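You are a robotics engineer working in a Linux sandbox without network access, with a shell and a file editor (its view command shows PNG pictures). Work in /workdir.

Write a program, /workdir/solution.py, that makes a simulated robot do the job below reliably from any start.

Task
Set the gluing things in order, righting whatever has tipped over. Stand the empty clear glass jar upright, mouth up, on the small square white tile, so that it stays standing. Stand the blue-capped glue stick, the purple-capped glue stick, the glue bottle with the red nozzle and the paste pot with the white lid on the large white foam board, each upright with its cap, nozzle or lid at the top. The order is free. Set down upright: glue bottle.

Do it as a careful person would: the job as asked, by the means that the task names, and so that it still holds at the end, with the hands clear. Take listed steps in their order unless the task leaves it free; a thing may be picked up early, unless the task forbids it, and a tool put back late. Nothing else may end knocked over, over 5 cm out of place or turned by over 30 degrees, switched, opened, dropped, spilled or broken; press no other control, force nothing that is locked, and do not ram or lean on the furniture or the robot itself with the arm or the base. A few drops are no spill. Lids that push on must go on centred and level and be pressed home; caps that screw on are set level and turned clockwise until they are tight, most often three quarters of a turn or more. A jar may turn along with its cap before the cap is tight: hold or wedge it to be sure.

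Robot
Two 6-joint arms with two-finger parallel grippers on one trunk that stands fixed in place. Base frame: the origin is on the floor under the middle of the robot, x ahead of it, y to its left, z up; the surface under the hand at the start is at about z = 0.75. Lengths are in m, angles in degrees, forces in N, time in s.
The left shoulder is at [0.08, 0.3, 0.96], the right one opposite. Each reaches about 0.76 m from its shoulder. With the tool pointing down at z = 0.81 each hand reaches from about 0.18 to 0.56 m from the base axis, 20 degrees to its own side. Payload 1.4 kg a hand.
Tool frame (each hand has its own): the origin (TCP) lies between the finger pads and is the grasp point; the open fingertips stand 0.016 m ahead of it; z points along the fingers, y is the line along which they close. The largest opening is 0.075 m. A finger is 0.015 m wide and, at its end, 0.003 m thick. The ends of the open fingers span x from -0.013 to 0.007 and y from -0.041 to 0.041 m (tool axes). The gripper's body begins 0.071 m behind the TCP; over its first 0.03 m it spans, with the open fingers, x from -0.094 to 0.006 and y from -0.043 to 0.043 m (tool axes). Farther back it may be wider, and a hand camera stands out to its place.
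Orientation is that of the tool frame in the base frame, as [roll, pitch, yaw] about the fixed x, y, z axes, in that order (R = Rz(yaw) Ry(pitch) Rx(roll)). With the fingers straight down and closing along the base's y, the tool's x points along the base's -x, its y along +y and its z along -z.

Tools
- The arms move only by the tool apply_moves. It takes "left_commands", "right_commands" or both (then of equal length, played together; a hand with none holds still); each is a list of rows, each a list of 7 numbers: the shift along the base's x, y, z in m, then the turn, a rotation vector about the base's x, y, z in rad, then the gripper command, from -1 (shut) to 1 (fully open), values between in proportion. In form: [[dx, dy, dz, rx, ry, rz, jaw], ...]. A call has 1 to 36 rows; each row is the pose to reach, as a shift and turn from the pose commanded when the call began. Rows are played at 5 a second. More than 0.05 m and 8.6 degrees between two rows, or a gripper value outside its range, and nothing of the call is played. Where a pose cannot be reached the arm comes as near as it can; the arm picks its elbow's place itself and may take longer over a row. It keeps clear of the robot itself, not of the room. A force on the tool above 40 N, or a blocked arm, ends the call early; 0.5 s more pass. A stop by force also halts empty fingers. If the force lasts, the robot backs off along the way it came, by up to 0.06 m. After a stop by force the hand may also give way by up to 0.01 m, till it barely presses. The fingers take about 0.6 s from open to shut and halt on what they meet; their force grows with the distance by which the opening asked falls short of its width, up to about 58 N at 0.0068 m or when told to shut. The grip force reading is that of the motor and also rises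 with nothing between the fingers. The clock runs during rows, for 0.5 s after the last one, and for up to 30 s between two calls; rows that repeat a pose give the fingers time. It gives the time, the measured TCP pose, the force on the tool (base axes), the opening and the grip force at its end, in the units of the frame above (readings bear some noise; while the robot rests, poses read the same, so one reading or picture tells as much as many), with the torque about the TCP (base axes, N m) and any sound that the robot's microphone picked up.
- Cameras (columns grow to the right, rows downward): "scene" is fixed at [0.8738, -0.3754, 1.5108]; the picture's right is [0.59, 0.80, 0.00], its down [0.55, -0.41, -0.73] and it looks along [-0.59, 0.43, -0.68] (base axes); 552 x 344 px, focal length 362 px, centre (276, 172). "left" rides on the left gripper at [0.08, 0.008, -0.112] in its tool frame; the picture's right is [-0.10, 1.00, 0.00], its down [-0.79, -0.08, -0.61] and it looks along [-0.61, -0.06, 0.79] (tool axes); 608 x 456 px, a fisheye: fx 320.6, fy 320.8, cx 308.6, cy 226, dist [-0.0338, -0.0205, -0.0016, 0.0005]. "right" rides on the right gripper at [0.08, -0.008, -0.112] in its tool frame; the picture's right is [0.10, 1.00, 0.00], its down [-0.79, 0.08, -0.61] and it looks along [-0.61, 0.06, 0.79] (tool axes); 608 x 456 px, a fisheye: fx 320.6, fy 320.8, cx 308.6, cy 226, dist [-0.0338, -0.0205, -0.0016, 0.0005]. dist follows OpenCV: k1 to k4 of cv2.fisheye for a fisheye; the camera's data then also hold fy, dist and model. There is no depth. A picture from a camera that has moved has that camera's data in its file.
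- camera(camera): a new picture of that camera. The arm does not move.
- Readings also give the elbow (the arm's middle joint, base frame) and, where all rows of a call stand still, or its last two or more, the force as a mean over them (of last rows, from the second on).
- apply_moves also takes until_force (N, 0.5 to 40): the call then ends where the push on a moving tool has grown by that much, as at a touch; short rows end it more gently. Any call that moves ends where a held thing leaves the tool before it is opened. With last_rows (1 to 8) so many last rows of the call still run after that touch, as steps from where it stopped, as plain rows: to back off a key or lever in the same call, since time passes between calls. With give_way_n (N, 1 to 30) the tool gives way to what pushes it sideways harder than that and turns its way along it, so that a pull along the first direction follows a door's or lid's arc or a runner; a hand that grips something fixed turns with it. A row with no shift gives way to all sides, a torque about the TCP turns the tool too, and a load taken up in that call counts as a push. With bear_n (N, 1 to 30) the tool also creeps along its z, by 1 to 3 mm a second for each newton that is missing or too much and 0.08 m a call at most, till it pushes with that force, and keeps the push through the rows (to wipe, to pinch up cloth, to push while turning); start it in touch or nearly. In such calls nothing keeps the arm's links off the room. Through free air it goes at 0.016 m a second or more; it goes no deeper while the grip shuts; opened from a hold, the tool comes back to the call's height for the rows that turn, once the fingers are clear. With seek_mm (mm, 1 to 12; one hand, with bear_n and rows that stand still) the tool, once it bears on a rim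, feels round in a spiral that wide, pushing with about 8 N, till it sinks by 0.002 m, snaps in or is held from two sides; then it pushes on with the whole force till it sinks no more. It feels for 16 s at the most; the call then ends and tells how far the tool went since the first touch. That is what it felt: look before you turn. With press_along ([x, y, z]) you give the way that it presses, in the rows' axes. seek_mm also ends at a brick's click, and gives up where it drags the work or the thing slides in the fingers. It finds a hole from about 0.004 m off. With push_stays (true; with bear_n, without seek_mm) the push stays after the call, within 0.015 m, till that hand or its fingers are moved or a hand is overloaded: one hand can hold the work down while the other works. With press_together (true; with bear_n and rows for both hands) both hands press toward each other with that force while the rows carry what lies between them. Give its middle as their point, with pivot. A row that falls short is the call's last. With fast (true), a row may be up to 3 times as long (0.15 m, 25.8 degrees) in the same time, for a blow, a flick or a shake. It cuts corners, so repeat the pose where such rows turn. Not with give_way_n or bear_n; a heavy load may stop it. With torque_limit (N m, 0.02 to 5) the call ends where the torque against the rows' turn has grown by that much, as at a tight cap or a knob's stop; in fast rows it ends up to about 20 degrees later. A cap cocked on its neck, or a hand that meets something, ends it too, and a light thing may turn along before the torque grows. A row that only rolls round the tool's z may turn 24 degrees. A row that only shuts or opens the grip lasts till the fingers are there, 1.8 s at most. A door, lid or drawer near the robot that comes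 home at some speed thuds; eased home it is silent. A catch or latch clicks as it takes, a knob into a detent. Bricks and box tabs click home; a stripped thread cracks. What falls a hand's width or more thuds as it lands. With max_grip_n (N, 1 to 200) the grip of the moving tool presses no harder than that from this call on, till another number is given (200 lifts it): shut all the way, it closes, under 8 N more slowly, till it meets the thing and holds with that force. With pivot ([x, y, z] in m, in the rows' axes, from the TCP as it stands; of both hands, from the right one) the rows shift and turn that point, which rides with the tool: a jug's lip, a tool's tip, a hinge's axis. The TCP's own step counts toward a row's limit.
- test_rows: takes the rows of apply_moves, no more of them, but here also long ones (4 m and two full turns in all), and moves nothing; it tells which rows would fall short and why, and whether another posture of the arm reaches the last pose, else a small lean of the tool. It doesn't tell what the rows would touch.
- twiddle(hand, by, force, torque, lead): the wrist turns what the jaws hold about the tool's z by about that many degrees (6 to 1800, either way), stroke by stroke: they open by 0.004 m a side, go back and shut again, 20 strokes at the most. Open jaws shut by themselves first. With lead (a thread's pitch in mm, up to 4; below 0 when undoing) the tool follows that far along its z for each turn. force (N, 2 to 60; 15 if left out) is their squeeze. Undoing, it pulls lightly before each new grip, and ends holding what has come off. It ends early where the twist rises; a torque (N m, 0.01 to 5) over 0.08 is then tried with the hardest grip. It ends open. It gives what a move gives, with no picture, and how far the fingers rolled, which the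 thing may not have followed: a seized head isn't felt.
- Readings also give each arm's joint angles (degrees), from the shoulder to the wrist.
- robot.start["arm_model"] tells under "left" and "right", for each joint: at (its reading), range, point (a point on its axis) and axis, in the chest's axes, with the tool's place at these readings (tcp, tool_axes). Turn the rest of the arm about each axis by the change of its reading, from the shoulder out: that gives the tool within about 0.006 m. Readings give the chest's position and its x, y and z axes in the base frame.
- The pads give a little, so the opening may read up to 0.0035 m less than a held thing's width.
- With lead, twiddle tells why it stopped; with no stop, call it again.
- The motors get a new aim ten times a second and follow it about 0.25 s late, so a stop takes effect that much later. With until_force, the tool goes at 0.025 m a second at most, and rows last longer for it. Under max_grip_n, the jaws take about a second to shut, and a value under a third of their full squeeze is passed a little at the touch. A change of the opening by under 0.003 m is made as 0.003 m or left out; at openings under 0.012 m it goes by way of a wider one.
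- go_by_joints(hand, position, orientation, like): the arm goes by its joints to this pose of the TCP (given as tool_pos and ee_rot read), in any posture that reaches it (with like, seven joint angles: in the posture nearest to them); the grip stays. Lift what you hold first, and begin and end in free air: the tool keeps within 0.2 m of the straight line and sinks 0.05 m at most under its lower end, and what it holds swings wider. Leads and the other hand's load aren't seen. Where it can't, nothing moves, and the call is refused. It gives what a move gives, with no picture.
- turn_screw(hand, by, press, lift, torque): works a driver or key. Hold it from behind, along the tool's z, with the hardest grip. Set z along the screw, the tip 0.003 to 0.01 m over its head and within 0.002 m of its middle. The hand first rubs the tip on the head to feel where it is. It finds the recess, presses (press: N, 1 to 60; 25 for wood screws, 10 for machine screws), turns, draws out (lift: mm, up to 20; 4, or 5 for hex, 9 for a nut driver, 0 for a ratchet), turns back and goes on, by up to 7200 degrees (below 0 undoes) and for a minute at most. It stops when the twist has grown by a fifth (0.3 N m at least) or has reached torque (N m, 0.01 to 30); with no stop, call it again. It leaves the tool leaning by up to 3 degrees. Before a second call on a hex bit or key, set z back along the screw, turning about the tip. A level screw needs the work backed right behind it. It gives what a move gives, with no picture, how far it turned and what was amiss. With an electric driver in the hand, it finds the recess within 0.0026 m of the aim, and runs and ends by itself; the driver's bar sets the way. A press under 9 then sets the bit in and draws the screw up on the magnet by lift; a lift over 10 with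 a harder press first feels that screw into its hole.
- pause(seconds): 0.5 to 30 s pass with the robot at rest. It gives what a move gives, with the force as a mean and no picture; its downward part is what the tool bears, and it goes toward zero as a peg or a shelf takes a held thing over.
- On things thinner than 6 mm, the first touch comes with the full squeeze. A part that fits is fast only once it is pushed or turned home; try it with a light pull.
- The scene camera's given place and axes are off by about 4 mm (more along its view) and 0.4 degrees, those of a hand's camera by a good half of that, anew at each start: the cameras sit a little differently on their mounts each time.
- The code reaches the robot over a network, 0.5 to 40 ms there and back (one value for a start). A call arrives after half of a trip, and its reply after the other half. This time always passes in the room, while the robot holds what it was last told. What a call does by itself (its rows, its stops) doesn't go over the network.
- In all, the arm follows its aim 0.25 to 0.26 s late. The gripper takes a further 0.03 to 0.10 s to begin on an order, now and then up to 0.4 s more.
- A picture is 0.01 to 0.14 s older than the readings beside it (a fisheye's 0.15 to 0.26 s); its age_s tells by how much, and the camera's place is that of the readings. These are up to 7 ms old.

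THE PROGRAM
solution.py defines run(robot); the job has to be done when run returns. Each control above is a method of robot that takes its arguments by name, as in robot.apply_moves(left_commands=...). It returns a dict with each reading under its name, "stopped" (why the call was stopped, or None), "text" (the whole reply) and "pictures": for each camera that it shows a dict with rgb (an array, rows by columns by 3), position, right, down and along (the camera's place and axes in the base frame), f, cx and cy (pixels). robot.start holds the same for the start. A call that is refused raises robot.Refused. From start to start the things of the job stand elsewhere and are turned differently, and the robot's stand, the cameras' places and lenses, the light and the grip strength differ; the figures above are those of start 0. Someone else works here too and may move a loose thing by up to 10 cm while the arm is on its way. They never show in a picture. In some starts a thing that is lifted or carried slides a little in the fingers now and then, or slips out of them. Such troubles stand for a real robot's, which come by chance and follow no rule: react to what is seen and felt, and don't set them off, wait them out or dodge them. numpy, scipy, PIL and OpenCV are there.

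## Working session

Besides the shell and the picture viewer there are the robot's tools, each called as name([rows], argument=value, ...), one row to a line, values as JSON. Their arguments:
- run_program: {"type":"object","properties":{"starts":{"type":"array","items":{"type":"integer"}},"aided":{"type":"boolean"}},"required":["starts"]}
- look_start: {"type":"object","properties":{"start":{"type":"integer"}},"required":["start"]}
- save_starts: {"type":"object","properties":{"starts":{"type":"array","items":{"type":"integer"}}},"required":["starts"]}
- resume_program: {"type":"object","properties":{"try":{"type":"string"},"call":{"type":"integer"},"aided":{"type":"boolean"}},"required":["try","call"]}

Start 0 reads:
time: 0.0
left_tool_pos: [0.3976, 0.2978, 0.8857]
left_ee_rot: [-179.6, 0.2, 179.5]
left_wrist_force: [-0.8, -0.5, 0.7]
left_ft_torque: [0.02, -0.02, 0.02]
left_opening: 0.075
left_grip_force: 0.1
left_joint angles: [0.2, 26.7, 0.0, 93.2, 60.0, 89.6, -0.3]
left_elbow: [0.1979, 0.2992, 1.1958]
right_tool_pos: [0.3978, -0.3001, 0.8848]
right_ee_rot: [179.6, 0.2, -179.8]
right_wrist_force: [-0.5, 1.0, 0.1]
right_ft_torque: [0.03, -0.01, -0.01]
right_opening: 0.075
right_grip_force: 0.0
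right_joint angles: [-0.2, 26.7, 0.0, 93.3, 59.8, 89.6, -0.4]
right_elbow: [0.199, -0.2999, 1.1959]
chest position: [-0.0001, -0.0001, 0.96]
chest axes: [[1.0, 0.0, 0.0], [0.0, 1.0, 0.0], [0.0, 0.0, 1.0]]
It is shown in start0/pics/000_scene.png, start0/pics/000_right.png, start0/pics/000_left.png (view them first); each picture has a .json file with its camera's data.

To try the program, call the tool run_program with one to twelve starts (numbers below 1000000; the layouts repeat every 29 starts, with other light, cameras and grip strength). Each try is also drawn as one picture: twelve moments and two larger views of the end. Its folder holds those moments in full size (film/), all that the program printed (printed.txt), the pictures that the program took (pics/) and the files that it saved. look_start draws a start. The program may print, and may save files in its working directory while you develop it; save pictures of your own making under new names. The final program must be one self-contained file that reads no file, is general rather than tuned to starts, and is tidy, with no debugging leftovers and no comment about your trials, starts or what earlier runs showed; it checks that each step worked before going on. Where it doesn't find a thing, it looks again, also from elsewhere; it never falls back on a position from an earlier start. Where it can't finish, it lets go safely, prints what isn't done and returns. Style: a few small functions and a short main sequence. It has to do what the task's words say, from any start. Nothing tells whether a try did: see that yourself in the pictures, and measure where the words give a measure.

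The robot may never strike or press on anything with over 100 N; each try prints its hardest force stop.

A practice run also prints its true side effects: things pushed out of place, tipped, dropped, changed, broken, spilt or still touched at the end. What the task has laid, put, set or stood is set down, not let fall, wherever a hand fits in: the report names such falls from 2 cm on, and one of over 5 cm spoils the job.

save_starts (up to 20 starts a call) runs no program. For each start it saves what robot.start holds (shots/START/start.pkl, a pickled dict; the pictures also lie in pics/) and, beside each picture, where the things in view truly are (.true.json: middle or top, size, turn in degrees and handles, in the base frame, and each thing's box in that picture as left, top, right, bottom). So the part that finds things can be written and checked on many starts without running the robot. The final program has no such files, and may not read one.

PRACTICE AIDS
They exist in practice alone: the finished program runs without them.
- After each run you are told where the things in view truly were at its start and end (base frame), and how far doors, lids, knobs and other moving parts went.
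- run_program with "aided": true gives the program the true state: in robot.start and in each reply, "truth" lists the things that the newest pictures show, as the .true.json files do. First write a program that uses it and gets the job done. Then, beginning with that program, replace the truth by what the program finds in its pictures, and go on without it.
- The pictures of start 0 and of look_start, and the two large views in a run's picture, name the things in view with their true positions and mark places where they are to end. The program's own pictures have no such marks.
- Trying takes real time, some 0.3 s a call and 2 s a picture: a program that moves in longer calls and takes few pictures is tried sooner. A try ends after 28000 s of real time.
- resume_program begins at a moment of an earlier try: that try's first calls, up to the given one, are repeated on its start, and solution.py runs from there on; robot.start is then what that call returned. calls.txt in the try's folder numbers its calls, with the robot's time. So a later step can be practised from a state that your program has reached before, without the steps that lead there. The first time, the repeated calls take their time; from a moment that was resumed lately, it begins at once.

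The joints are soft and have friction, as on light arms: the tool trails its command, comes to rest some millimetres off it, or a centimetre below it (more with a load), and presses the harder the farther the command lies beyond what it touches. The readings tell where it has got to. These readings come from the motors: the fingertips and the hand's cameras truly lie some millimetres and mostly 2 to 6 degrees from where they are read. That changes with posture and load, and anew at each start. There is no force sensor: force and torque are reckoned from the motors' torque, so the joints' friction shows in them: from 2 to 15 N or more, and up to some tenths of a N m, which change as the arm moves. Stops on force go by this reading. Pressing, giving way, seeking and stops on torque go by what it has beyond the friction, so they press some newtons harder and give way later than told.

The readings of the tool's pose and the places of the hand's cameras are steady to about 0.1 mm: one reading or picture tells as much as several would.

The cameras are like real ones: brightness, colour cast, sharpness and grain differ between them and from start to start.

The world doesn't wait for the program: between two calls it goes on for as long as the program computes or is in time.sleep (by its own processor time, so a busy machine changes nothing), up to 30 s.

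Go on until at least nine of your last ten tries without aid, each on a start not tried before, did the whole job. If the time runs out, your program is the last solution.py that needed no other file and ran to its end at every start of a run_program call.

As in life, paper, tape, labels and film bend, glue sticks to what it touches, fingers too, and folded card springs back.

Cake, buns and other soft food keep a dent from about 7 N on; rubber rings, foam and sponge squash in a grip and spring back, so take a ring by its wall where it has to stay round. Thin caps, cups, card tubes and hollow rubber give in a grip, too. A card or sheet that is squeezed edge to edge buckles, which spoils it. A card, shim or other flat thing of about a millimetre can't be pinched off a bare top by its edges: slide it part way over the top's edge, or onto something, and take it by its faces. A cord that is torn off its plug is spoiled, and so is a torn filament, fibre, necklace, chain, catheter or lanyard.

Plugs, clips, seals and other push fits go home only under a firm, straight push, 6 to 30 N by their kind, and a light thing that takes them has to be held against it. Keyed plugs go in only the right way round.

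```bash
cd /workdir; ls -laR . | head -50; cat start0/pics/*.json; nproc; free -g; python3 -c "import numpy, scipy, cv2, PIL; print(numpy.__version__, scipy.__version__, cv2.__version__, PIL.__version__)"; pip list 2>/dev/null
```

```text
.:
total 16
drwxr-xr-x  4 agent agent 4096 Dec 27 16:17 .
drwxr-xr-x 22 root  root  4096 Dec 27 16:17 ..
drwxr-xr-x  2 agent agent 4096 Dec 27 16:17 pics
drwxr-xr-x  3 agent agent 4096 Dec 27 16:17 start0

./pics:
total 8
drwxr-xr-x 2 agent agent 4096 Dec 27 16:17 .
drwxr-xr-x 4 agent agent 4096 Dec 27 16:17 ..

./start0:
total 12
drwxr-xr-x 3 agent agent 4096 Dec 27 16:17 .
drwxr-xr-x 4 agent agent 4096 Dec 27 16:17 ..
drwxr-xr-x 2 agent agent 4096 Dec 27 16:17 pics

./start0/pics:
total 1092
drwxr-xr-x 2 agent agent   4096 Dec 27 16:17 .
drwxr-xr-x 3 agent agent   4096 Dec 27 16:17 ..
-rw-r--r-- 1 agent agent    277 Jan  1  1970 000_left.json
-rw-r--r-- 1 agent agent 414311 Jan  1  1970 000_left.png
-rw-r--r-- 1 agent agent    276 Jan  1  1970 000_right.json
-rw-r--r-- 1 agent agent 347485 Jan  1  1970 000_right.png
-rw-r--r-- 1 agent agent    197 Jan  1  1970 000_scene.json
-rw-r--r-- 1 agent agent 331507 Jan  1  1970 000_scene.png
{"position": [0.3176, 0.3062, 0.997], "right": [0.1062, 0.9943, -0.0056], "down": [0.7846, -0.0804, 0.6148], "along": [0.6108, -0.0696, -0.7887], "f": 320.6, "cx": 308.6, "cy": 226.0, "fy": 320.8, "dist": [-0.0338, -0.0205, -0.0016, 0.0005], "model": "fisheye", "age_s": 0.194}{"position": [0.3167, -0.3081, 0.9963], "right": [-0.1008, 0.9949, 0.007], "down": [0.7853, 0.0752, 0.6145], "along": [0.6108, 0.0674, -0.7889], "f": 320.6, "cx": 308.6, "cy": 226.0, "fy": 320.8, "dist": [-0.0338, -0.0205, -0.0016, 0.0005], "model": "fisheye", "age_s": 0.219}{"position": [0.8738, -0.3754, 1.5108], "right": [0.5947, 0.804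, 0.0], "down": [0.5483, -0.4056, -0.7313], "along": [-0.5879, 0.4349, -0.6821], "f": 361.9, "cx": 276.0, "cy": 172.0, "age_s": 0.079}2
               total        used        free      shared  buff/cache   available
Mem:               3           0           3           0           0           3
Swap:              0           0           0
2.3.5 1.16.1 4.12.0 12.3.0
```

View /workdir/start0/pics/000_scene.png

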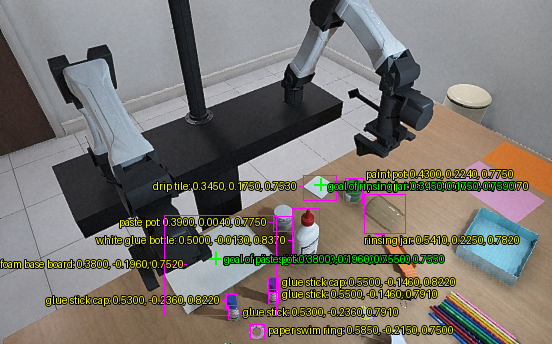

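View /workdir/start0/pics/000_right.png

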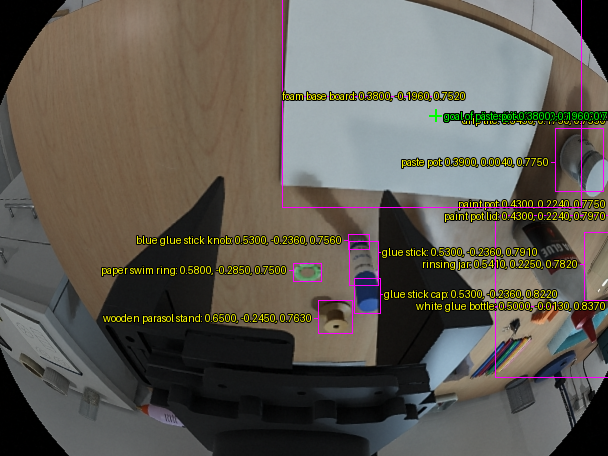

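View /workdir/start0/pics/000_left.png

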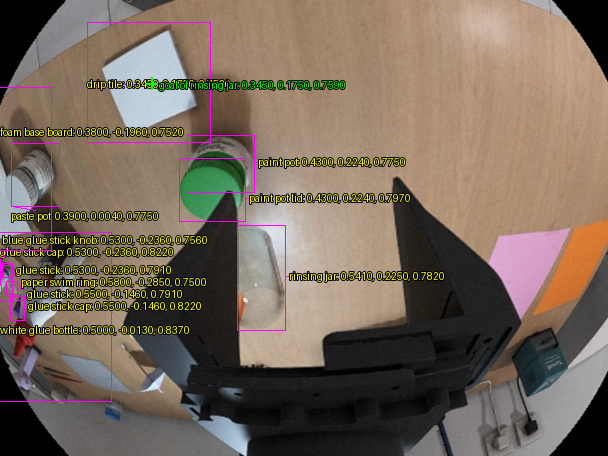

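save_starts(starts=[0,1,2,3,4,5,6,7,8,9,10,11,12,13,14,15,16,17,18,19])

```text
shots/0: start.pkl, pics/000_scene.true.json, pics/000_right.true.json, pics/000_left.true.json
shots/1: start.pkl, pics/000_scene.true.json, pics/000_right.true.json, pics/000_left.true.json
shots/2: start.pkl, pics/000_scene.true.json, pics/000_right.true.json, pics/000_left.true.json
shots/3: start.pkl, pics/000_scene.true.json, pics/000_right.true.json, pics/000_left.true.json
shots/4: start.pkl, pics/000_scene.true.json, pics/000_right.true.json, pics/000_left.true.json
shots/5: start.pkl, pics/000_scene.true.json, pics/000_right.true.json, pics/000_left.true.json
shots/6: start.pkl, pics/000_scene.true.json, pics/000_right.true.json, pics/000_left.true.json
shots/7: start.pkl, pics/000_scene.true.json, pics/000_right.true.json, pics/000_left.true.json
shots/8: start.pkl, pics/000_scene.true.json, pics/000_right.true.json, pics/000_left.true.json
shots/9: start.pkl, pics/000_scene.true.json, pics/000_right.true.json, pics/000_left.true.json
shots/10: start.pkl, pics/000_scene.true.json, pics/000_right.true.json, pics/000_left.true.json
shots/11: start.pkl, pics/000_scene.true.json, pics/000_right.true.json, pics/000_left.true.json
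shots/12: start.pkl, pics/000_scene.true.json, pics/000_right.true.json, pics/000_left.true.json
shots/13: start.pkl, pics/000_scene.true.json, pics/000_right.true.json, pics/000_left.true.json
shots/14: start.pkl, pics/000_scene.true.json, pics/000_right.true.json, pics/000_left.true.json
shots/15: start.pkl, pics/000_scene.true.json, pics/000_right.true.json, pics/000_left.true.json
shots/16: start.pkl, pics/000_scene.true.json, pics/000_right.true.json, pics/000_left.true.json
shots/17: start.pkl, pics/000_scene.true.json, pics/000_right.true.json, pics/000_left.true.json
shots/18: start.pkl, pics/000_scene.true.json, pics/000_right.true.json, pics/000_left.true.json
shots/19: start.pkl, pics/000_scene.true.json, pics/000_right.true.json, pics/000_left.true.json
```

save_starts(starts=[20,21,22,23,24,25,26,27,28,29,30,31,32,33,34,35,36,37,38,39])

```text
shots/20: start.pkl, pics/000_scene.true.json, pics/000_right.true.json, pics/000_left.true.json
shots/21: start.pkl, pics/000_scene.true.json, pics/000_right.true.json, pics/000_left.true.json
shots/22: start.pkl, pics/000_scene.true.json, pics/000_right.true.json, pics/000_left.true.json
shots/23: start.pkl, pics/000_scene.true.json, pics/000_right.true.json, pics/000_left.true.json
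shots/24: start.pkl, pics/000_scene.true.json, pics/000_right.true.json, pics/000_left.true.json
shots/25: start.pkl, pics/000_scene.true.json, pics/000_right.true.json, pics/000_left.true.json
shots/26: start.pkl, pics/000_scene.true.json, pics/000_right.true.json, pics/000_left.true.json
shots/27: start.pkl, pics/000_scene.true.json, pics/000_right.true.json, pics/000_left.true.json
shots/28: start.pkl, pics/000_scene.true.json, pics/000_right.true.json, pics/000_left.true.json
shots/29: start.pkl, pics/000_scene.true.json, pics/000_right.true.json, pics/000_left.true.json
shots/30: start.pkl, pics/000_scene.true.json, pics/000_right.true.json, pics/000_left.true.json
shots/31: start.pkl, pics/000_scene.true.json, pics/000_right.true.json, pics/000_left.true.json
shots/32: start.pkl, pics/000_scene.true.json, pics/000_right.true.json, pics/000_left.true.json
shots/33: start.pkl, pics/000_scene.true.json, pics/000_right.true.json, pics/000_left.true.json
shots/34: start.pkl, pics/000_scene.true.json, pics/000_right.true.json, pics/000_left.true.json
shots/35: start.pkl, pics/000_scene.true.json, pics/000_right.true.json, pics/000_left.true.json
shots/36: start.pkl, pics/000_scene.true.json, pics/000_right.true.json, pics/000_left.true.json
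shots/37: start.pkl, pics/000_scene.true.json, pics/000_right.true.json, pics/000_left.true.json
shots/38: start.pkl, pics/000_scene.true.json, pics/000_right.true.json, pics/000_left.true.json
shots/39: start.pkl, pics/000_scene.true.json, pics/000_right.true.json, pics/000_left.true.json
```

```bash
cd /workdir; ls -la shots/0 shots/0/pics; python3 -c "
import json
d=json.load(open('shots/0/pics/000_scene.true.json'))
print(json.dumps(d)[:6000])
import pickle
s=pickle.load(open('shots/0/start.pkl','rb'))
for k,v in s.items():
    if k=='pictures':
        for c,p in v.items(): print(c,{a:(b if a!='rgb' else b.shape) for a,b in p.items()})
    else: print(k,repr(v))
"
```

```text
shots/0:
total 2200
drwxr-xr-x  3 agent agent    4096 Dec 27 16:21 .
drwxr-xr-x 42 agent agent    4096 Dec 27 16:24 ..
drwxr-xr-x  2 agent agent    4096 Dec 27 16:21 pics
-rw-r--r--  1 agent agent 2237987 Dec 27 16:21 start.pkl

shots/0/pics:
total 1084
drwxr-xr-x 2 agent agent   4096 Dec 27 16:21 .
drwxr-xr-x 3 agent agent   4096 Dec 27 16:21 ..
-rw-r--r-- 1 agent agent    277 Jan  1  1970 000_left.json
-rw-r--r-- 1 agent agent 410838 Jan  1  1970 000_left.png
-rw-r--r-- 1 agent agent   3032 Jan  1  1970 000_left.true.json
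-rw-r--r-- 1 agent agent    276 Jan  1  1970 000_right.json
-rw-r--r-- 1 agent agent 337513 Jan  1  1970 000_right.png
-rw-r--r-- 1 agent agent   3023 Jan  1  1970 000_right.true.json
-rw-r--r-- 1 agent agent    197 Jan  1  1970 000_scene.json
-rw-r--r-- 1 agent agent 323299 Jan  1  1970 000_scene.png
-rw-r--r-- 1 agent agent   3023 Jan  1  1970 000_scene.true.json
{"time_s": 0.0, "things": [{"name": "rinsing jar", "centre": [0.541, 0.225, 0.782], "size": [0.066, 0.066, 0.088], "yaw": -89.0, "tilt": 91, "foot_top_z": [0.749, 0.816], "box": [364, 194, 405, 233]}, {"name": "drip tile", "centre": [0.345, 0.175, 0.753], "size": [0.07, 0.07, 0.006], "yaw": -171.0, "tilt": 0, "foot_top_z": [0.75, 0.756], "box": [303, 175, 336, 200]}, {"name": "white glue bottle", "centre": [0.5, -0.013, 0.837], "size": [0.066, 0.042, 0.175], "yaw": -85.0, "tilt": 0, "foot_top_z": [0.75, 0.925], "box": [292, 208, 319, 265]}, {"name": "foam base board", "top": [0.38, -0.196, 0.755], "size": [0.23, 0.16], "yaw": -90.0}, {"name": "glue stick", "centre": [0.53, -0.236, 0.791], "size": [0.02, 0.02, 0.058], "yaw": -90.0, "tilt": 0, "foot_top_z": [0.762, 0.82], "box": [228, 305, 239, 319]}, {"name": "glue stick", "centre": [0.55, -0.146, 0.791], "size": [0.02, 0.02, 0.058], "yaw": -90.0, "tilt": 0, "foot_top_z": [0.762, 0.82], "box": [268, 289, 278, 303]}, {"name": "paste pot", "centre": [0.39, 0.004, 0.775], "size": [0.052, 0.052, 0.05], "yaw": -90.0, "tilt": 0, "foot_top_z": [0.75, 0.8], "box": [273, 216, 293, 231]}, {"name": "paint pot lid", "centre": [0.43, 0.224, 0.797], "size": [0.048, 0.047, 0.012], "yaw": -90.0, "tilt": 0, "foot_top_z": [0.791, 0.803], "box": [345, 178, 363, 193]}, {"name": "paint pot", "centre": [0.43, 0.224, 0.775], "size": [0.052, 0.052, 0.05], "yaw": -90.0, "tilt": 0, "foot_top_z":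 [0.75, 0.8], "box": [343, 187, 362, 203]}, {"name": "glue stick cap", "centre": [0.53, -0.236, 0.822], "size": [0.021, 0.021, 0.023], "yaw": -90.0, "tilt": 0, "foot_top_z": [0.81, 0.833], "box": [226, 294, 237, 309]}, {"name": "foam base board", "centre": [0.38, -0.196, 0.752], "size": [0.24, 0.17, 0.005], "yaw": -90.0, "tilt": 0, "foot_top_z": [0.75, 0.755], "box": [164, 215, 276, 315]}, {"name": "blue glue stick knob", "centre": [0.53, -0.236, 0.756], "handles": [[0.53, -0.236, 0.756]], "moves": "turns", "axis": [0.0, 0.0, 1.0], "pivot": [0.53, -0.236, 0.75], "now": -0.0, "shut_open": [0.0, 720.0]}, {"name": "glue stick cap", "centre": [0.55, -0.146, 0.822], "size": [0.021, 0.021, 0.023], "yaw": -90.0, "tilt": 0, "foot_top_z": [0.81, 0.833], "box": [268, 277, 278, 292]}, {"name": "paper swim ring", "centre": [0.58, -0.285, 0.75], "corners": [[0.594, -0.279, 0.75], [0.574, -0.27, 0.75], [0.566, -0.291, 0.75], [0.58, -0.301, 0.75]], "top_z": 0.75, "own_corners": [[0.569, -0.274, 0.75], [0.569, -0.296, 0.75], [0.591, -0.296, 0.75], [0.591, -0.274, 0.75]], "lies_open": 1.0}, {"name": "paper swim ring", "centre": [0.585, -0.215, 0.75], "corners": [[0.596, -0.226, 0.75], [0.591, -0.201, 0.75], [0.574, -0.204, 0.75], [0.574, -0.226, 0.75]], "top_z": 0.75, "own_corners": [[0.574, -0.204, 0.75], [0.574, -0.226, 0.75], [0.596, -0.226, 0.75], [0.596, -0.204, 0.75]], "lies_open": 1.0, "box": [250, 324, 264, 339]}, {"name": "wooden parasol stand", "centre": [0.65, -0.245, 0.763], "size": [0.042, 0.042, 0.026], "yaw": -90.0, "tilt": 0, "foot_top_z": [0.75, 0.776]}]}
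stopped None
text 'time: 0.0\nleft_tool_pos: [0.3976, 0.2978, 0.8857]\nleft_ee_rot: [-179.6, 0.2, 179.5]\nleft_wrist_force: [-0.8, -0.5, 0.7]\nleft_ft_torque: [0.02, -0.02, 0.02]\nleft_opening: 0.075\nleft_grip_force: 0.1\nleft_joint angles: [0.2, 26.7, 0.0, 93.2, 60.0, 89.6, -0.3]\nleft_elbow: [0.1979, 0.2992, 1.1958]\nright_tool_pos: [0.3978, -0.3001, 0.8848]\nright_ee_rot: [179.6, 0.2, -179.8]\nright_wrist_force: [-0.5, 1.0, 0.1]\nright_ft_torque: [0.03, -0.01, -0.01]\nright_opening: 0.075\nright_grip_force: 0.0\nright_joint angles: [-0.2, 26.7, 0.0, 93.3, 59.8, 89.6, -0.4]\nright_elbow: [0.199, -0.2999, 1.1959]\nchest position: [-0.0001, -0.0001, 0.96]\nchest axes: [[1.0, 0.0, 0.0], [0.0, 1.0, 0.0], [0.0, 0.0, 1.0]]'
time 0.0
left_tool_pos [0.3976, 0.2978, 0.8857]
left_ee_rot [-179.6, 0.2, 179.5]
left_wrist_force [-0.8, -0.5, 0.7]
left_ft_torque [0.02, -0.02, 0.02]
left_opening 0.075
left_grip_force 0.1
left_joint angles [0.2, 26.7, 0.0, 93.2, 60.0, 89.6, -0.3]
left_elbow [0.1979, 0.2992, 1.1958]
right_tool_pos [0.3978, -0.3001, 0.8848]
right_ee_rot [179.6, 0.2, -179.8]
right_wrist_force [-0.5, 1.0, 0.1]
right_ft_torque [0.03, -0.01, -0.01]
right_opening 0.075
right_grip_force 0.0
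right_joint angles [-0.2, 26.7, 0.0, 93.3, 59.8, 89.6, -0.4]
right_elbow [0.199, -0.2999, 1.1959]
chest position [-0.0001, -0.0001, 0.96]
chest axes [[1.0, 0.0, 0.0], [0.0, 1.0, 0.0], [0.0, 0.0, 1.0]]
scene {'position': array([ 0.8738, -0.3754,  1.5108]), 'right': array([0.5947, 0.804 , 0.    ]), 'down': array([ 0.5483, -0.4056, -0.7313]), 'along': array([-0.5879,  0.4349, -0.6821]), 'f': 361.9, 'cx': 276.0, 'cy': 172.0, 'age_s': 0.079, 'rgb': (344, 552, 3)}
right {'position': array([ 0.3167, -0.3081,  0.9963]), 'right': array([-0.1008,  0.9949,  0.007 ]), 'down': array([0.7853, 0.0752, 0.6145]), 'along': array([ 0.6108,  0.0674, -0.7889]), 'f': 320.6, 'cx': 308.6, 'cy': 226.0, 'fy': 320.8, 'dist': array([-0.0338, -0.0205, -0.0016,  0.0005]), 'model': 'fisheye', 'age_s': 0.219, 'rgb': (456, 608, 3)}
left {'position': array([0.3176, 0.3062, 0.997 ]), 'right': array([ 0.1062,  0.9943, -0.0056]), 'down': array([ 0.7846, -0.0804,  0.6148]), 'along': array([ 0.6108, -0.0696, -0.7887]), 'f': 320.6, 'cx': 308.6, 'cy': 226.0, 'fy': 320.8, 'dist': array([-0.0338, -0.0205, -0.0016,  0.0005]), 'model': 'fisheye', 'age_s': 0.194, 'rgb': (456, 608, 3)}
arm_model {'left': {'at': [0.23, 26.67, 0.0, 93.19, 59.95, 89.64, -0.26], 'range': [[-148.0, 173.0], [-88.0, 118.0], [0.0, 0.0], [2.0, 175.0], [-88.0, 88.0], [2.0, 178.0], [-118.0, 118.0]], 'point': [[0.06, 0.3, -0.0409], [0.08, 0.2999, 0.0], [0.08, 0.2999, 0.0], [0.1985, 0.2994, 0.2359], [0.4408, 0.2984, 0.166], [0.4806, 0.2983, 0.0921], [0.4412, 0.2982, 0.0567]], 'axis': [[0.0, 0.0, -1.0], [0.004, 1.0, 0.0], [0.0, 0.0, 0.0], [0.004, 1.0, 0.0], [0.004, 1.0, 0.0], [1.0, -0.004, 0.0034], [-0.0034, 0.0062, 1.0]], 'slides': [False, False, False, False, False, False, False], 'tcp': [0.3977, 0.2978, -0.0744], 'tool_axes': [[-1.0, 0.0086, -0.0034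], [0.0086, 0.9999, -0.0062], [0.0034, -0.0062, -1.0]]}, 'right': {'at': [-0.17, 26.74, 0.0, 93.28, 59.79, 89.61, -0.36], 'range': [[-148.0, 173.0], [-88.0, 118.0], [0.0, 0.0], [2.0, 175.0], [-88.0, 88.0], [2.0, 178.0], [-118.0, 118.0]], 'point': [[0.06, -0.3, -0.0409], [0.08, -0.3, 0.0], [0.08, -0.3, 0.0], [0.1988, -0.3004, 0.2358], [0.4409, -0.3011, 0.1652], [0.4807, -0.3012, 0.0913], [0.4413, -0.3009, 0.0559]], 'axis': [[0.0, 0.0, 1.0], [0.0029, 1.0, 0.0], [0.0, 0.0, 0.0], [0.0029, 1.0, 0.0], [0.0029, 1.0, 0.0], [-1.0, 0.0029, -0.0035], [0.0035, 0.0068, -1.0]], 'slides': [False, False, False, False, False, False, False], 'tcp': [0.3978, -0.3001, -0.0753], 'tool_axes': [[-1.0, -0.0034, -0.0035], [-0.0034, 1.0, 0.0068], [0.0035, 0.0068, -1.0]]}}
```

```bash
cd /workdir; mkdir -p dev view; cat > dev/common.py <<'E'
import json, pickle, numpy as np, cv2, glob, os
def load(s): return pickle.load(open(f'/workdir/shots/{s}/start.pkl','rb'))
def truth(s):
    out=[];seen=set()
    for c in ('scene','left','right'):
        d=json.load(open(f'/workdir/shots/{s}/pics/000_{c}.true.json'))
        for t in d['things']:
            k=(t['name'],tuple(t.get('centre',t.get('top',[]))))
            if k in seen: continue
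            seen.add(k); out.append(t)
    return out
E
cd dev; python3 -c "
from common import *
for s in range(31):
    print('--',s, load(s)['pictures']['scene']['position'], load(s)['pictures']['scene']['f'],load(s)['left_tool_pos'],load(s)['right_tool_pos'],load(s)['chest position'])
    for t in sorted(truth(s),key=lambda t:t['name']):
        if 'size' in t and 'centre' in t and t['name'] in ('rinsing jar','drip tile','white glue bottle','foam base board','glue stick','paste pot'): print('   ',t['name'],t['centre'],t['size'] if s<3 else '',t['yaw'],t['tilt'])
"
```

```text
-- 0 [ 0.8738 -0.3754  1.5108] 361.9 [0.3976, 0.2978, 0.8857] [0.3978, -0.3001, 0.8848] [-0.0001, -0.0001, 0.96]
    drip tile [0.345, 0.175, 0.753] [0.07, 0.07, 0.006] -171.0 0
    foam base board [0.38, -0.196, 0.752] [0.24, 0.17, 0.005] -90.0 0
    glue stick [0.53, -0.236, 0.791] [0.02, 0.02, 0.058] -90.0 0
    glue stick [0.55, -0.146, 0.791] [0.02, 0.02, 0.058] -90.0 0
    paste pot [0.39, 0.004, 0.775] [0.052, 0.052, 0.05] -90.0 0
    rinsing jar [0.541, 0.225, 0.782] [0.066, 0.066, 0.088] -89.0 91
    white glue bottle [0.5, -0.013, 0.837] [0.066, 0.042, 0.175] -85.0 0
-- 1 [0.7935 0.7304 1.4738] 464.5 [0.3199, 0.5518, 0.8839] [0.3982, -0.3018, 0.8844] [-0.0001, 0.0, 0.9601]
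    drip tile [0.415, 0.205, 0.753] [0.07, 0.07, 0.006] 69.0 0
    foam base board [0.43, -0.111, 0.752] [0.24, 0.17, 0.005] -90.0 0
    glue stick [0.58, -0.151, 0.791] [0.02, 0.02, 0.058] -90.0 0
    glue stick [0.6, -0.061, 0.791] [0.02, 0.02, 0.058] -90.0 0
    paste pot [0.44, 0.089, 0.775] [0.052, 0.052, 0.05] -90.0 0
    rinsing jar [0.591, 0.31, 0.782] [0.066, 0.066, 0.088] -89.0 91
    white glue bottle [0.558, 0.082, 0.837] [0.066, 0.042, 0.175] 168.0 0
-- 2 [ 0.7126 -0.3617  1.6449] 336.0 [0.3999, 0.2984, 0.8854] [0.3977, -0.2986, 0.8844] [-0.0001, 0.0001, 0.9598]
    drip tile [0.457, 0.122, 0.753] [0.07, 0.07, 0.006] 120.0 0
    foam base board [0.43, -0.169, 0.752] [0.24, 0.17, 0.005] -90.0 0
    glue stick [0.58, -0.209, 0.791] [0.02, 0.02, 0.058] -90.0 0
    glue stick [0.6, -0.119, 0.791] [0.02, 0.02, 0.058] -90.0 0
    paste pot [0.44, 0.031, 0.775] [0.052, 0.052, 0.05] -90.0 0
    rinsing jar [0.591, 0.252, 0.782] [0.066, 0.066, 0.088] -89.0 91
    white glue bottle [0.562, 0.066, 0.837] [0.066, 0.042, 0.175] -178.0 0
-- 3 [0.7822 0.6721 1.8574] 472.6 [0.3975, 0.2981, 0.8854] [0.3992, -0.299, 0.8852] [0.0001, 0.0001, 0.9601]
    drip tile [0.448, 0.09, 0.753]  137.0 0
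    foam base board [0.38, -0.239, 0.752]  -90.0 0
    glue stick [0.53, -0.279, 0.791]  -90.0 0
    glue stick [0.55, -0.189, 0.791]  -90.0 0
    paste pot [0.39, -0.039, 0.775]  -90.0 0
    rinsing jar [0.541, 0.182, 0.782]  -89.0 91
    white glue bottle [0.473, -0.069, 0.837]  -81.0 0
-- 4 [ 0.6783 -0.421   1.6273] 330.1 [0.398, 0.2994, 0.8849] [0.3974, -0.2992, 0.8844] [0.0001, 0.0, 0.9601]
    drip tile [0.367, 0.232, 0.753]  143.0 0
    foam base board [0.43, -0.173, 0.752]  -90.0 0
    glue stick [0.58, -0.213, 0.791]  -90.0 0
    glue stick [0.6, -0.123, 0.791]  -90.0 0
    paste pot [0.44, 0.027, 0.775]  -90.0 0
    rinsing jar [0.591, 0.248, 0.782]  -89.0 91
    white glue bottle [0.555, -0.013, 0.837]  -108.0 0
-- 5 [0.9355 0.3387 1.511 ] 365.2 [0.3981, 0.3008, 0.885] [0.3977, -0.303, 0.8846] [-0.0, -0.0001, 0.9601]
    drip tile [0.554, 0.125, 0.753]  -93.0 0
    glue stick [0.382, -0.226, 0.791]  -135.0 0
    glue stick [0.46, -0.177, 0.791]  -135.0 0
    paste pot [0.453, 0.042, 0.775]  -135.0 0
    rinsing jar [0.715, 0.092, 0.782]  -134.0 91
    white glue bottle [0.497, -0.083, 0.837]  17.0 0
-- 6 [0.844  0.1122 1.6376] 424.9 [0.3984, 0.3002, 0.8853] [0.3976, -0.2992, 0.8843] [0.0, -0.0001, 0.96]
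    drip tile [0.336, 0.221, 0.753]  89.0 0
    foam base board [0.38, -0.196, 0.752]  -90.0 0
    glue stick [0.53, -0.236, 0.791]  -90.0 0
    glue stick [0.55, -0.146, 0.791]  -90.0 0
    paste pot [0.39, 0.004, 0.775]  -90.0 0
    rinsing jar [0.541, 0.225, 0.782]  -89.0 91
    white glue bottle [0.466, 0.008, 0.837]  -53.0 0
-- 7 [ 0.7931 -0.4507  1.4471] 364.8 [0.3972, 0.3033, 0.8901] [0.3981, -0.3033, 0.8877] [-0.0, -0.0, 0.96]
    drip tile [0.274, 0.25, 0.753]  -19.0 0
    foam base board [0.33, -0.133, 0.752]  -90.0 0
    glue stick [0.48, -0.173, 0.791]  -90.0 0
    glue stick [0.5, -0.083, 0.791]  -90.0 0
    paste pot [0.34, 0.067, 0.775]  -90.0 0
    rinsing jar [0.491, 0.288, 0.782]  -89.0 91
    white glue bottle [0.423, 0.06, 0.837]  -130.0 0
-- 8 [1.0145 0.2468 1.4563] 421.3 [0.3931, 0.3018, 0.891] [0.3966, -0.2997, 0.8846] [0.0001, 0.0001, 0.9601]
    drip tile [0.37, 0.158, 0.753]  -159.0 0
    foam base board [0.43, -0.175, 0.752]  -90.0 0
    glue stick [0.58, -0.215, 0.791]  -90.0 0
    glue stick [0.6, -0.125, 0.791]  -90.0 0
    paste pot [0.44, 0.025, 0.775]  -90.0 0
    rinsing jar [0.591, 0.246, 0.782]  -89.0 91
    white glue bottle [0.551, 0.074, 0.837]  108.0 0
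-- 9 [ 0.9647 -0.1948  1.4362] 416.4 [0.399, 0.3031, 0.8856] [0.398, -0.3022, 0.8843] [0.0001, -0.0001, 0.9599]
    drip tile [0.258, -0.026, 0.753]  -175.0 0
    foam base board [0.33, -0.203, 0.752]  -90.0 0
    glue stick [0.48, -0.243, 0.791]  -90.0 0
    glue stick [0.5, -0.153, 0.791]  -90.0 0
    paste pot [0.34, -0.003, 0.775]  -90.0 0
    rinsing jar [0.491, 0.218, 0.782]  -89.0 91
    white glue bottle [0.438, -0.011, 0.837]  86.0 0
-- 10 [0.5957 1.1295 1.6941] 472.6 [0.2901, 0.5702, 0.8885] [0.398, -0.2978, 0.8843] [0.0001, -0.0001, 0.96]
    drip tile [0.389, 0.256, 0.753]  77.0 0
    foam base board [0.38, -0.07, 0.752]  -90.0 0
    glue stick [0.53, -0.11, 0.791]  -90.0 0
    glue stick [0.55, -0.02, 0.791]  -90.0 0
    paste pot [0.39, 0.13, 0.775]  -90.0 0
    rinsing jar [0.541, 0.351, 0.782]  -89.0 91
    white glue bottle [0.504, 0.1, 0.837]  129.0 0
-- 11 [0.8715 0.0248 1.6311] 448.9 [0.3964, 0.3005, 0.884] [0.3987, -0.3013, 0.8865] [0.0001, 0.0002, 0.96]
    drip tile [0.321, 0.207, 0.753]  -159.0 0
    foam base board [0.38, -0.213, 0.752]  -90.0 0
    glue stick [0.53, -0.253, 0.791]  -90.0 0
    glue stick [0.55, -0.163, 0.791]  -90.0 0
    paste pot [0.39, -0.013, 0.775]  -90.0 0
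    rinsing jar [0.541, 0.208, 0.782]  -89.0 91
    white glue bottle [0.472, -0.001, 0.837]  52.0 0
-- 12 [0.8861 0.1745 1.5941] 419.4 [0.3983, 0.297, 0.8848] [0.3961, -0.303, 0.8842] [-0.0, 0.0002, 0.9601]
    drip tile [0.327, 0.18, 0.753]  136.0 0
    foam base board [0.38, -0.223, 0.752]  -90.0 0
    glue stick [0.53, -0.263, 0.791]  -90.0 0
    glue stick [0.55, -0.173, 0.791]  -90.0 0
    paste pot [0.39, -0.023, 0.775]  -90.0 0
    rinsing jar [0.541, 0.198, 0.782]  -89.0 91
    white glue bottle [0.467, 0.071, 0.837]  -169.0 0
-- 13 [0.8045 0.4261 1.5811] 427.3 [0.3978, 0.2975, 0.8854] [0.3973, -0.3025, 0.8845] [-0.0, -0.0001, 0.9601]
    drip tile [0.474, 0.078, 0.753]  87.0 0
    foam base board [0.43, -0.253, 0.752]  -90.0 0
    glue stick [0.58, -0.293, 0.791]  -90.0 0
    glue stick [0.6, -0.203, 0.791]  -90.0 0
    paste pot [0.44, -0.053, 0.775]  -90.0 0
    rinsing jar [0.591, 0.168, 0.782]  -89.0 91
    white glue bottle [0.549, -0.05, 0.837]  -112.0 0
-- 14 [0.1666 0.6238 1.6736] 341.3 [0.3118, 0.5534, 0.8877] [0.3988, -0.2991, 0.8846] [0.0001, -0.0, 0.9599]
    drip tile [0.431, 0.214, 0.753]  -81.0 0
    foam base board [0.38, -0.104, 0.752]  -90.0 0
    glue stick [0.53, -0.144, 0.791]  -90.0 0
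    glue stick [0.55, -0.054, 0.791]  -90.0 0
    paste pot [0.39, 0.096, 0.775]  -90.0 0
    rinsing jar [0.541, 0.317, 0.782]  -89.0 91
    white glue bottle [0.502, 0.073, 0.837]  78.0 0
-- 15 [0.931  0.3373 1.4843] 443.3 [0.3967, 0.3025, 0.8848] [0.3984, -0.2979, 0.8841] [-0.0, 0.0001, 0.9601]
    drip tile [0.324, 0.17, 0.753]  176.0 0
    foam base board [0.38, -0.258, 0.752]  -90.0 0
    glue stick [0.53, -0.298, 0.791]  -90.0 0
    glue stick [0.55, -0.208, 0.791]  -90.0 0
    paste pot [0.39, -0.058, 0.775]  -90.0 0
    rinsing jar [0.541, 0.163, 0.782]  -89.0 91
    white glue bottle [0.487, 0.014, 0.837]  -84.0 0
-- 16 [0.9245 0.3717 1.4785] 455.2 [0.3998, 0.2996, 0.8866] [0.3997, -0.2988, 0.8852] [-0.0, -0.0, 0.96]
    drip tile [0.368, 0.042, 0.753]  35.0 0
    foam base board [0.38, -0.266, 0.752]  -90.0 0
    glue stick [0.53, -0.306, 0.791]  -90.0 0
    glue stick [0.55, -0.216, 0.791]  -90.0 0
    paste pot [0.39, -0.066, 0.775]  -90.0 0
    rinsing jar [0.541, 0.155, 0.782]  -89.0 91
    white glue bottle [0.507, -0.033, 0.837]  62.0 0
-- 17 [0.9185 0.4676 1.6284] 415.6 [0.2884, 0.5718, 0.8886] [0.3977, -0.3001, 0.8842] [0.0001, -0.0001, 0.96]
    drip tile [0.389, 0.278, 0.753]  -36.0 0
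    foam base board [0.43, -0.07, 0.752]  -90.0 0
    glue stick [0.58, -0.11, 0.791]  -90.0 0
    glue stick [0.6, -0.02, 0.791]  -90.0 0
    paste pot [0.44, 0.13, 0.775]  -90.0 0
    rinsing jar [0.591, 0.351, 0.782]  -89.0 91
    white glue bottle [0.546, 0.156, 0.837]  98.0 0
-- 18 [0.7968 0.2519 1.6505] 416.2 [0.3981, 0.3007, 0.8867] [0.3938, -0.3003, 0.8848] [0.0, -0.0001, 0.96]
    drip tile [0.318, 0.132, 0.753]  72.0 0
    foam base board [0.38, -0.259, 0.752]  -90.0 0
    glue stick [0.53, -0.299, 0.791]  -90.0 0
    glue stick [0.55, -0.209, 0.791]  -90.0 0
    paste pot [0.39, -0.059, 0.775]  -90.0 0
    rinsing jar [0.541, 0.162, 0.782]  -89.0 91
    white glue bottle [0.489, -0.08, 0.837]  113.0 0
-- 19 [0.8471 0.4053 1.5101] 402.4 [0.3975, 0.3009, 0.8851] [0.3972, -0.2995, 0.8841] [0.0002, -0.0001, 0.96]
    drip tile [0.377, 0.125, 0.753]  21.0 0
    foam base board [0.38, -0.181, 0.752]  -90.0 0
    glue stick [0.53, -0.221, 0.791]  -90.0 0
    glue stick [0.55, -0.131, 0.791]  -90.0 0
    paste pot [0.39, 0.019, 0.775]  -90.0 0
    rinsing jar [0.541, 0.24, 0.782]  -89.0 91
    white glue bottle [0.513, 0.009, 0.837]  5.0 0
-- 20 [0.9137 0.3147 1.4379] 422.5 [0.3971, 0.2974, 0.8856] [0.3986, -0.2994, 0.8848] [0.0, -0.0001, 0.9599]
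    drip tile [0.325, 0.122, 0.753]  -15.0 0
    foam base board [0.33, -0.178, 0.752]  -90.0 0
    glue stick [0.48, -0.218, 0.791]  -90.0 0
    glue stick [0.5, -0.128, 0.791]  -90.0 0
    paste pot [0.34, 0.022, 0.775]  -90.0 0
    rinsing jar [0.491, 0.243, 0.782]  -89.0 91
    white glue bottle [0.444, 0.049, 0.837]  -32.0 0
-- 21 [ 0.2644 -0.4686  1.6457] 297.0 [0.2562, 0.5904, 0.8945] [0.3985, -0.3016, 0.8843] [-0.0002, -0.0001, 0.9599]
    drip tile [0.316, 0.313, 0.753]  -123.0 0
    foam base board [0.38, -0.026, 0.752]  -90.0 0
    glue stick [0.53, -0.066, 0.791]  -90.0 0
    glue stick [0.55, 0.024, 0.791]  -90.0 0
    paste pot [0.39, 0.174, 0.775]  -90.0 0
    rinsing jar [0.541, 0.395, 0.782]  -89.0 91
    white glue bottle [0.465, 0.181, 0.837]  95.0 0
-- 22 [0.8119 0.5365 1.6311] 411.3 [0.2817, 0.5764, 0.8872] [0.398, -0.3012, 0.8847] [0.0001, -0.0001, 0.96]
    drip tile [0.341, 0.351, 0.753]  -10.0 0
    foam base board [0.38, -0.071, 0.752]  -90.0 0
    glue stick [0.53, -0.111, 0.791]  -90.0 0
    glue stick [0.55, -0.021, 0.791]  -90.0 0
    paste pot [0.39, 0.129, 0.775]  -90.0 0
    rinsing jar [0.541, 0.35, 0.782]  -89.0 91
    white glue bottle [0.488, 0.111, 0.837]  109.0 0
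-- 23 [ 0.8381 -0.3869  1.5155] 392.7 [0.2666, 0.5887, 0.8835] [0.3981, -0.3004, 0.8855] [-0.0001, 0.0001, 0.9602]
    drip tile [0.34, 0.397, 0.753]  -66.0 0
    foam base board [0.38, -0.04, 0.752]  -90.0 0
    glue stick [0.53, -0.08, 0.791]  -90.0 0
    glue stick [0.55, 0.01, 0.791]  -90.0 0
    paste pot [0.39, 0.16, 0.775]  -90.0 0
    rinsing jar [0.541, 0.381, 0.782]  -89.0 91
    white glue bottle [0.499, 0.106, 0.837]  -85.0 0
-- 24 [0.9576 0.3012 1.4731] 439.1 [0.3981, 0.2995, 0.8866] [0.3942, -0.3033, 0.8847] [0.0, 0.0001, 0.9599]
    drip tile [0.347, 0.111, 0.753]  -9.0 0
    foam base board [0.38, -0.234, 0.752]  -90.0 0
    glue stick [0.53, -0.274, 0.791]  -90.0 0
    glue stick [0.55, -0.184, 0.791]  -90.0 0
    paste pot [0.39, -0.034, 0.775]  -90.0 0
    rinsing jar [0.541, 0.187, 0.782]  -89.0 91
    white glue bottle [0.427, 0.069, 0.837]  -96.0 0
-- 25 [ 0.7473 -0.4076  1.5644] 340.8 [0.397, 0.3007, 0.8857] [0.3971, -0.2994, 0.884] [0.0, -0.0, 0.96]
    drip tile [0.352, 0.168, 0.753]  118.0 0
    foam base board [0.38, -0.166, 0.752]  -90.0 0
    glue stick [0.53, -0.206, 0.791]  -90.0 0
    glue stick [0.55, -0.116, 0.791]  -90.0 0
    paste pot [0.39, 0.034, 0.775]  -90.0 0
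    rinsing jar [0.541, 0.255, 0.782]  -89.0 91
    white glue bottle [0.497, 0.02, 0.837]  -111.0 0
-- 26 [ 0.6557 -0.4701  1.6021] 342.1 [0.3978, 0.3003, 0.8858] [0.3982, -0.3029, 0.8845] [0.0001, -0.0, 0.9599]
    drip tile [0.37, 0.201, 0.753]  -74.0 0
    foam base board [0.43, -0.126, 0.752]  -90.0 0
    glue stick [0.58, -0.166, 0.791]  -90.0 0
    glue stick [0.6, -0.076, 0.791]  -90.0 0
    paste pot [0.44, 0.074, 0.775]  -90.0 0
    rinsing jar [0.591, 0.295, 0.782]  -89.0 91
    white glue bottle [0.562, 0.039, 0.837]  -83.0 0
-- 27 [0.6237 0.5342 1.5716] 464.8 [0.3979, 0.3025, 0.8845] [0.3984, -0.2999, 0.8845] [0.0003, -0.0001, 0.9602]
    drip tile [0.352, -0.026, 0.753]  -14.0 0
    foam base board [0.38, -0.308, 0.752]  -90.0 0
    glue stick [0.53, -0.348, 0.791]  -90.0 0
    glue stick [0.55, -0.258, 0.791]  -90.0 0
    paste pot [0.39, -0.108, 0.775]  -90.0 0
    rinsing jar [0.541, 0.113, 0.782]  -89.0 91
    white glue bottle [0.479, -0.049, 0.837]  -108.0 0
-- 28 [ 0.8024 -0.4533  1.5199] 339.4 [0.3962, 0.3005, 0.8867] [0.396, -0.2994, 0.8844] [0.0001, -0.0, 0.9599]
    drip tile [0.379, 0.229, 0.753]  -11.0 0
    foam base board [0.43, -0.163, 0.752]  -90.0 0
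    glue stick [0.58, -0.203, 0.791]  -90.0 0
    glue stick [0.6, -0.113, 0.791]  -90.0 0
    paste pot [0.44, 0.037, 0.775]  -90.0 0
    rinsing jar [0.591, 0.258, 0.782]  -89.0 91
    white glue bottle [0.548, -0.066, 0.837]  89.0 0
-- 29 [0.8045 0.2023 1.6442] 401.9 [0.3977, 0.2979, 0.8856] [0.3978, -0.3002, 0.8847] [0.0001, 0.0002, 0.9599]
    drip tile [0.345, 0.175, 0.753]  -171.0 0
    foam base board [0.38, -0.196, 0.752]  -90.0 0
    glue stick [0.53, -0.236, 0.791]  -90.0 0
    glue stick [0.55, -0.146, 0.791]  -90.0 0
    paste pot [0.39, 0.004, 0.775]  -90.0 0
    rinsing jar [0.541, 0.225, 0.782]  -89.0 91
    white glue bottle [0.5, -0.013, 0.837]  -85.0 0
-- 30 [0.9615 0.9942 1.6332] 472.6 [0.3183, 0.5509, 0.8863] [0.3979, -0.3033, 0.8844] [-0.0001, 0.0001, 0.96]
    drip tile [0.415, 0.205, 0.753]  69.0 0
    foam base board [0.43, -0.111, 0.752]  -90.0 0
    glue stick [0.58, -0.151, 0.791]  -90.0 0
    glue stick [0.6, -0.061, 0.791]  -90.0 0
    paste pot [0.44, 0.089, 0.775]  -90.0 0
    rinsing jar [0.591, 0.31, 0.782]  -89.0 91
    white glue bottle [0.558, 0.082, 0.837]  168.0 0
```

```bash
cd /workdir/dev; python3 -c "
from common import *
for k in range(4):
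    ims=[]
    for s in range(k*9,k*9+9):
        im=load(s)['pictures']['scene']['rgb'][:,:,::-1].copy()
        cv2.putText(im,str(s),(5,20),0,0.7,(0,255,255),2); ims.append(im)
    cv2.imwrite(f'../view/sheet{k}.png',np.vstack([np.hstack(ims[i*3:i*3+3]) for i in range(3)]))
"
```

```text
(no output)
```

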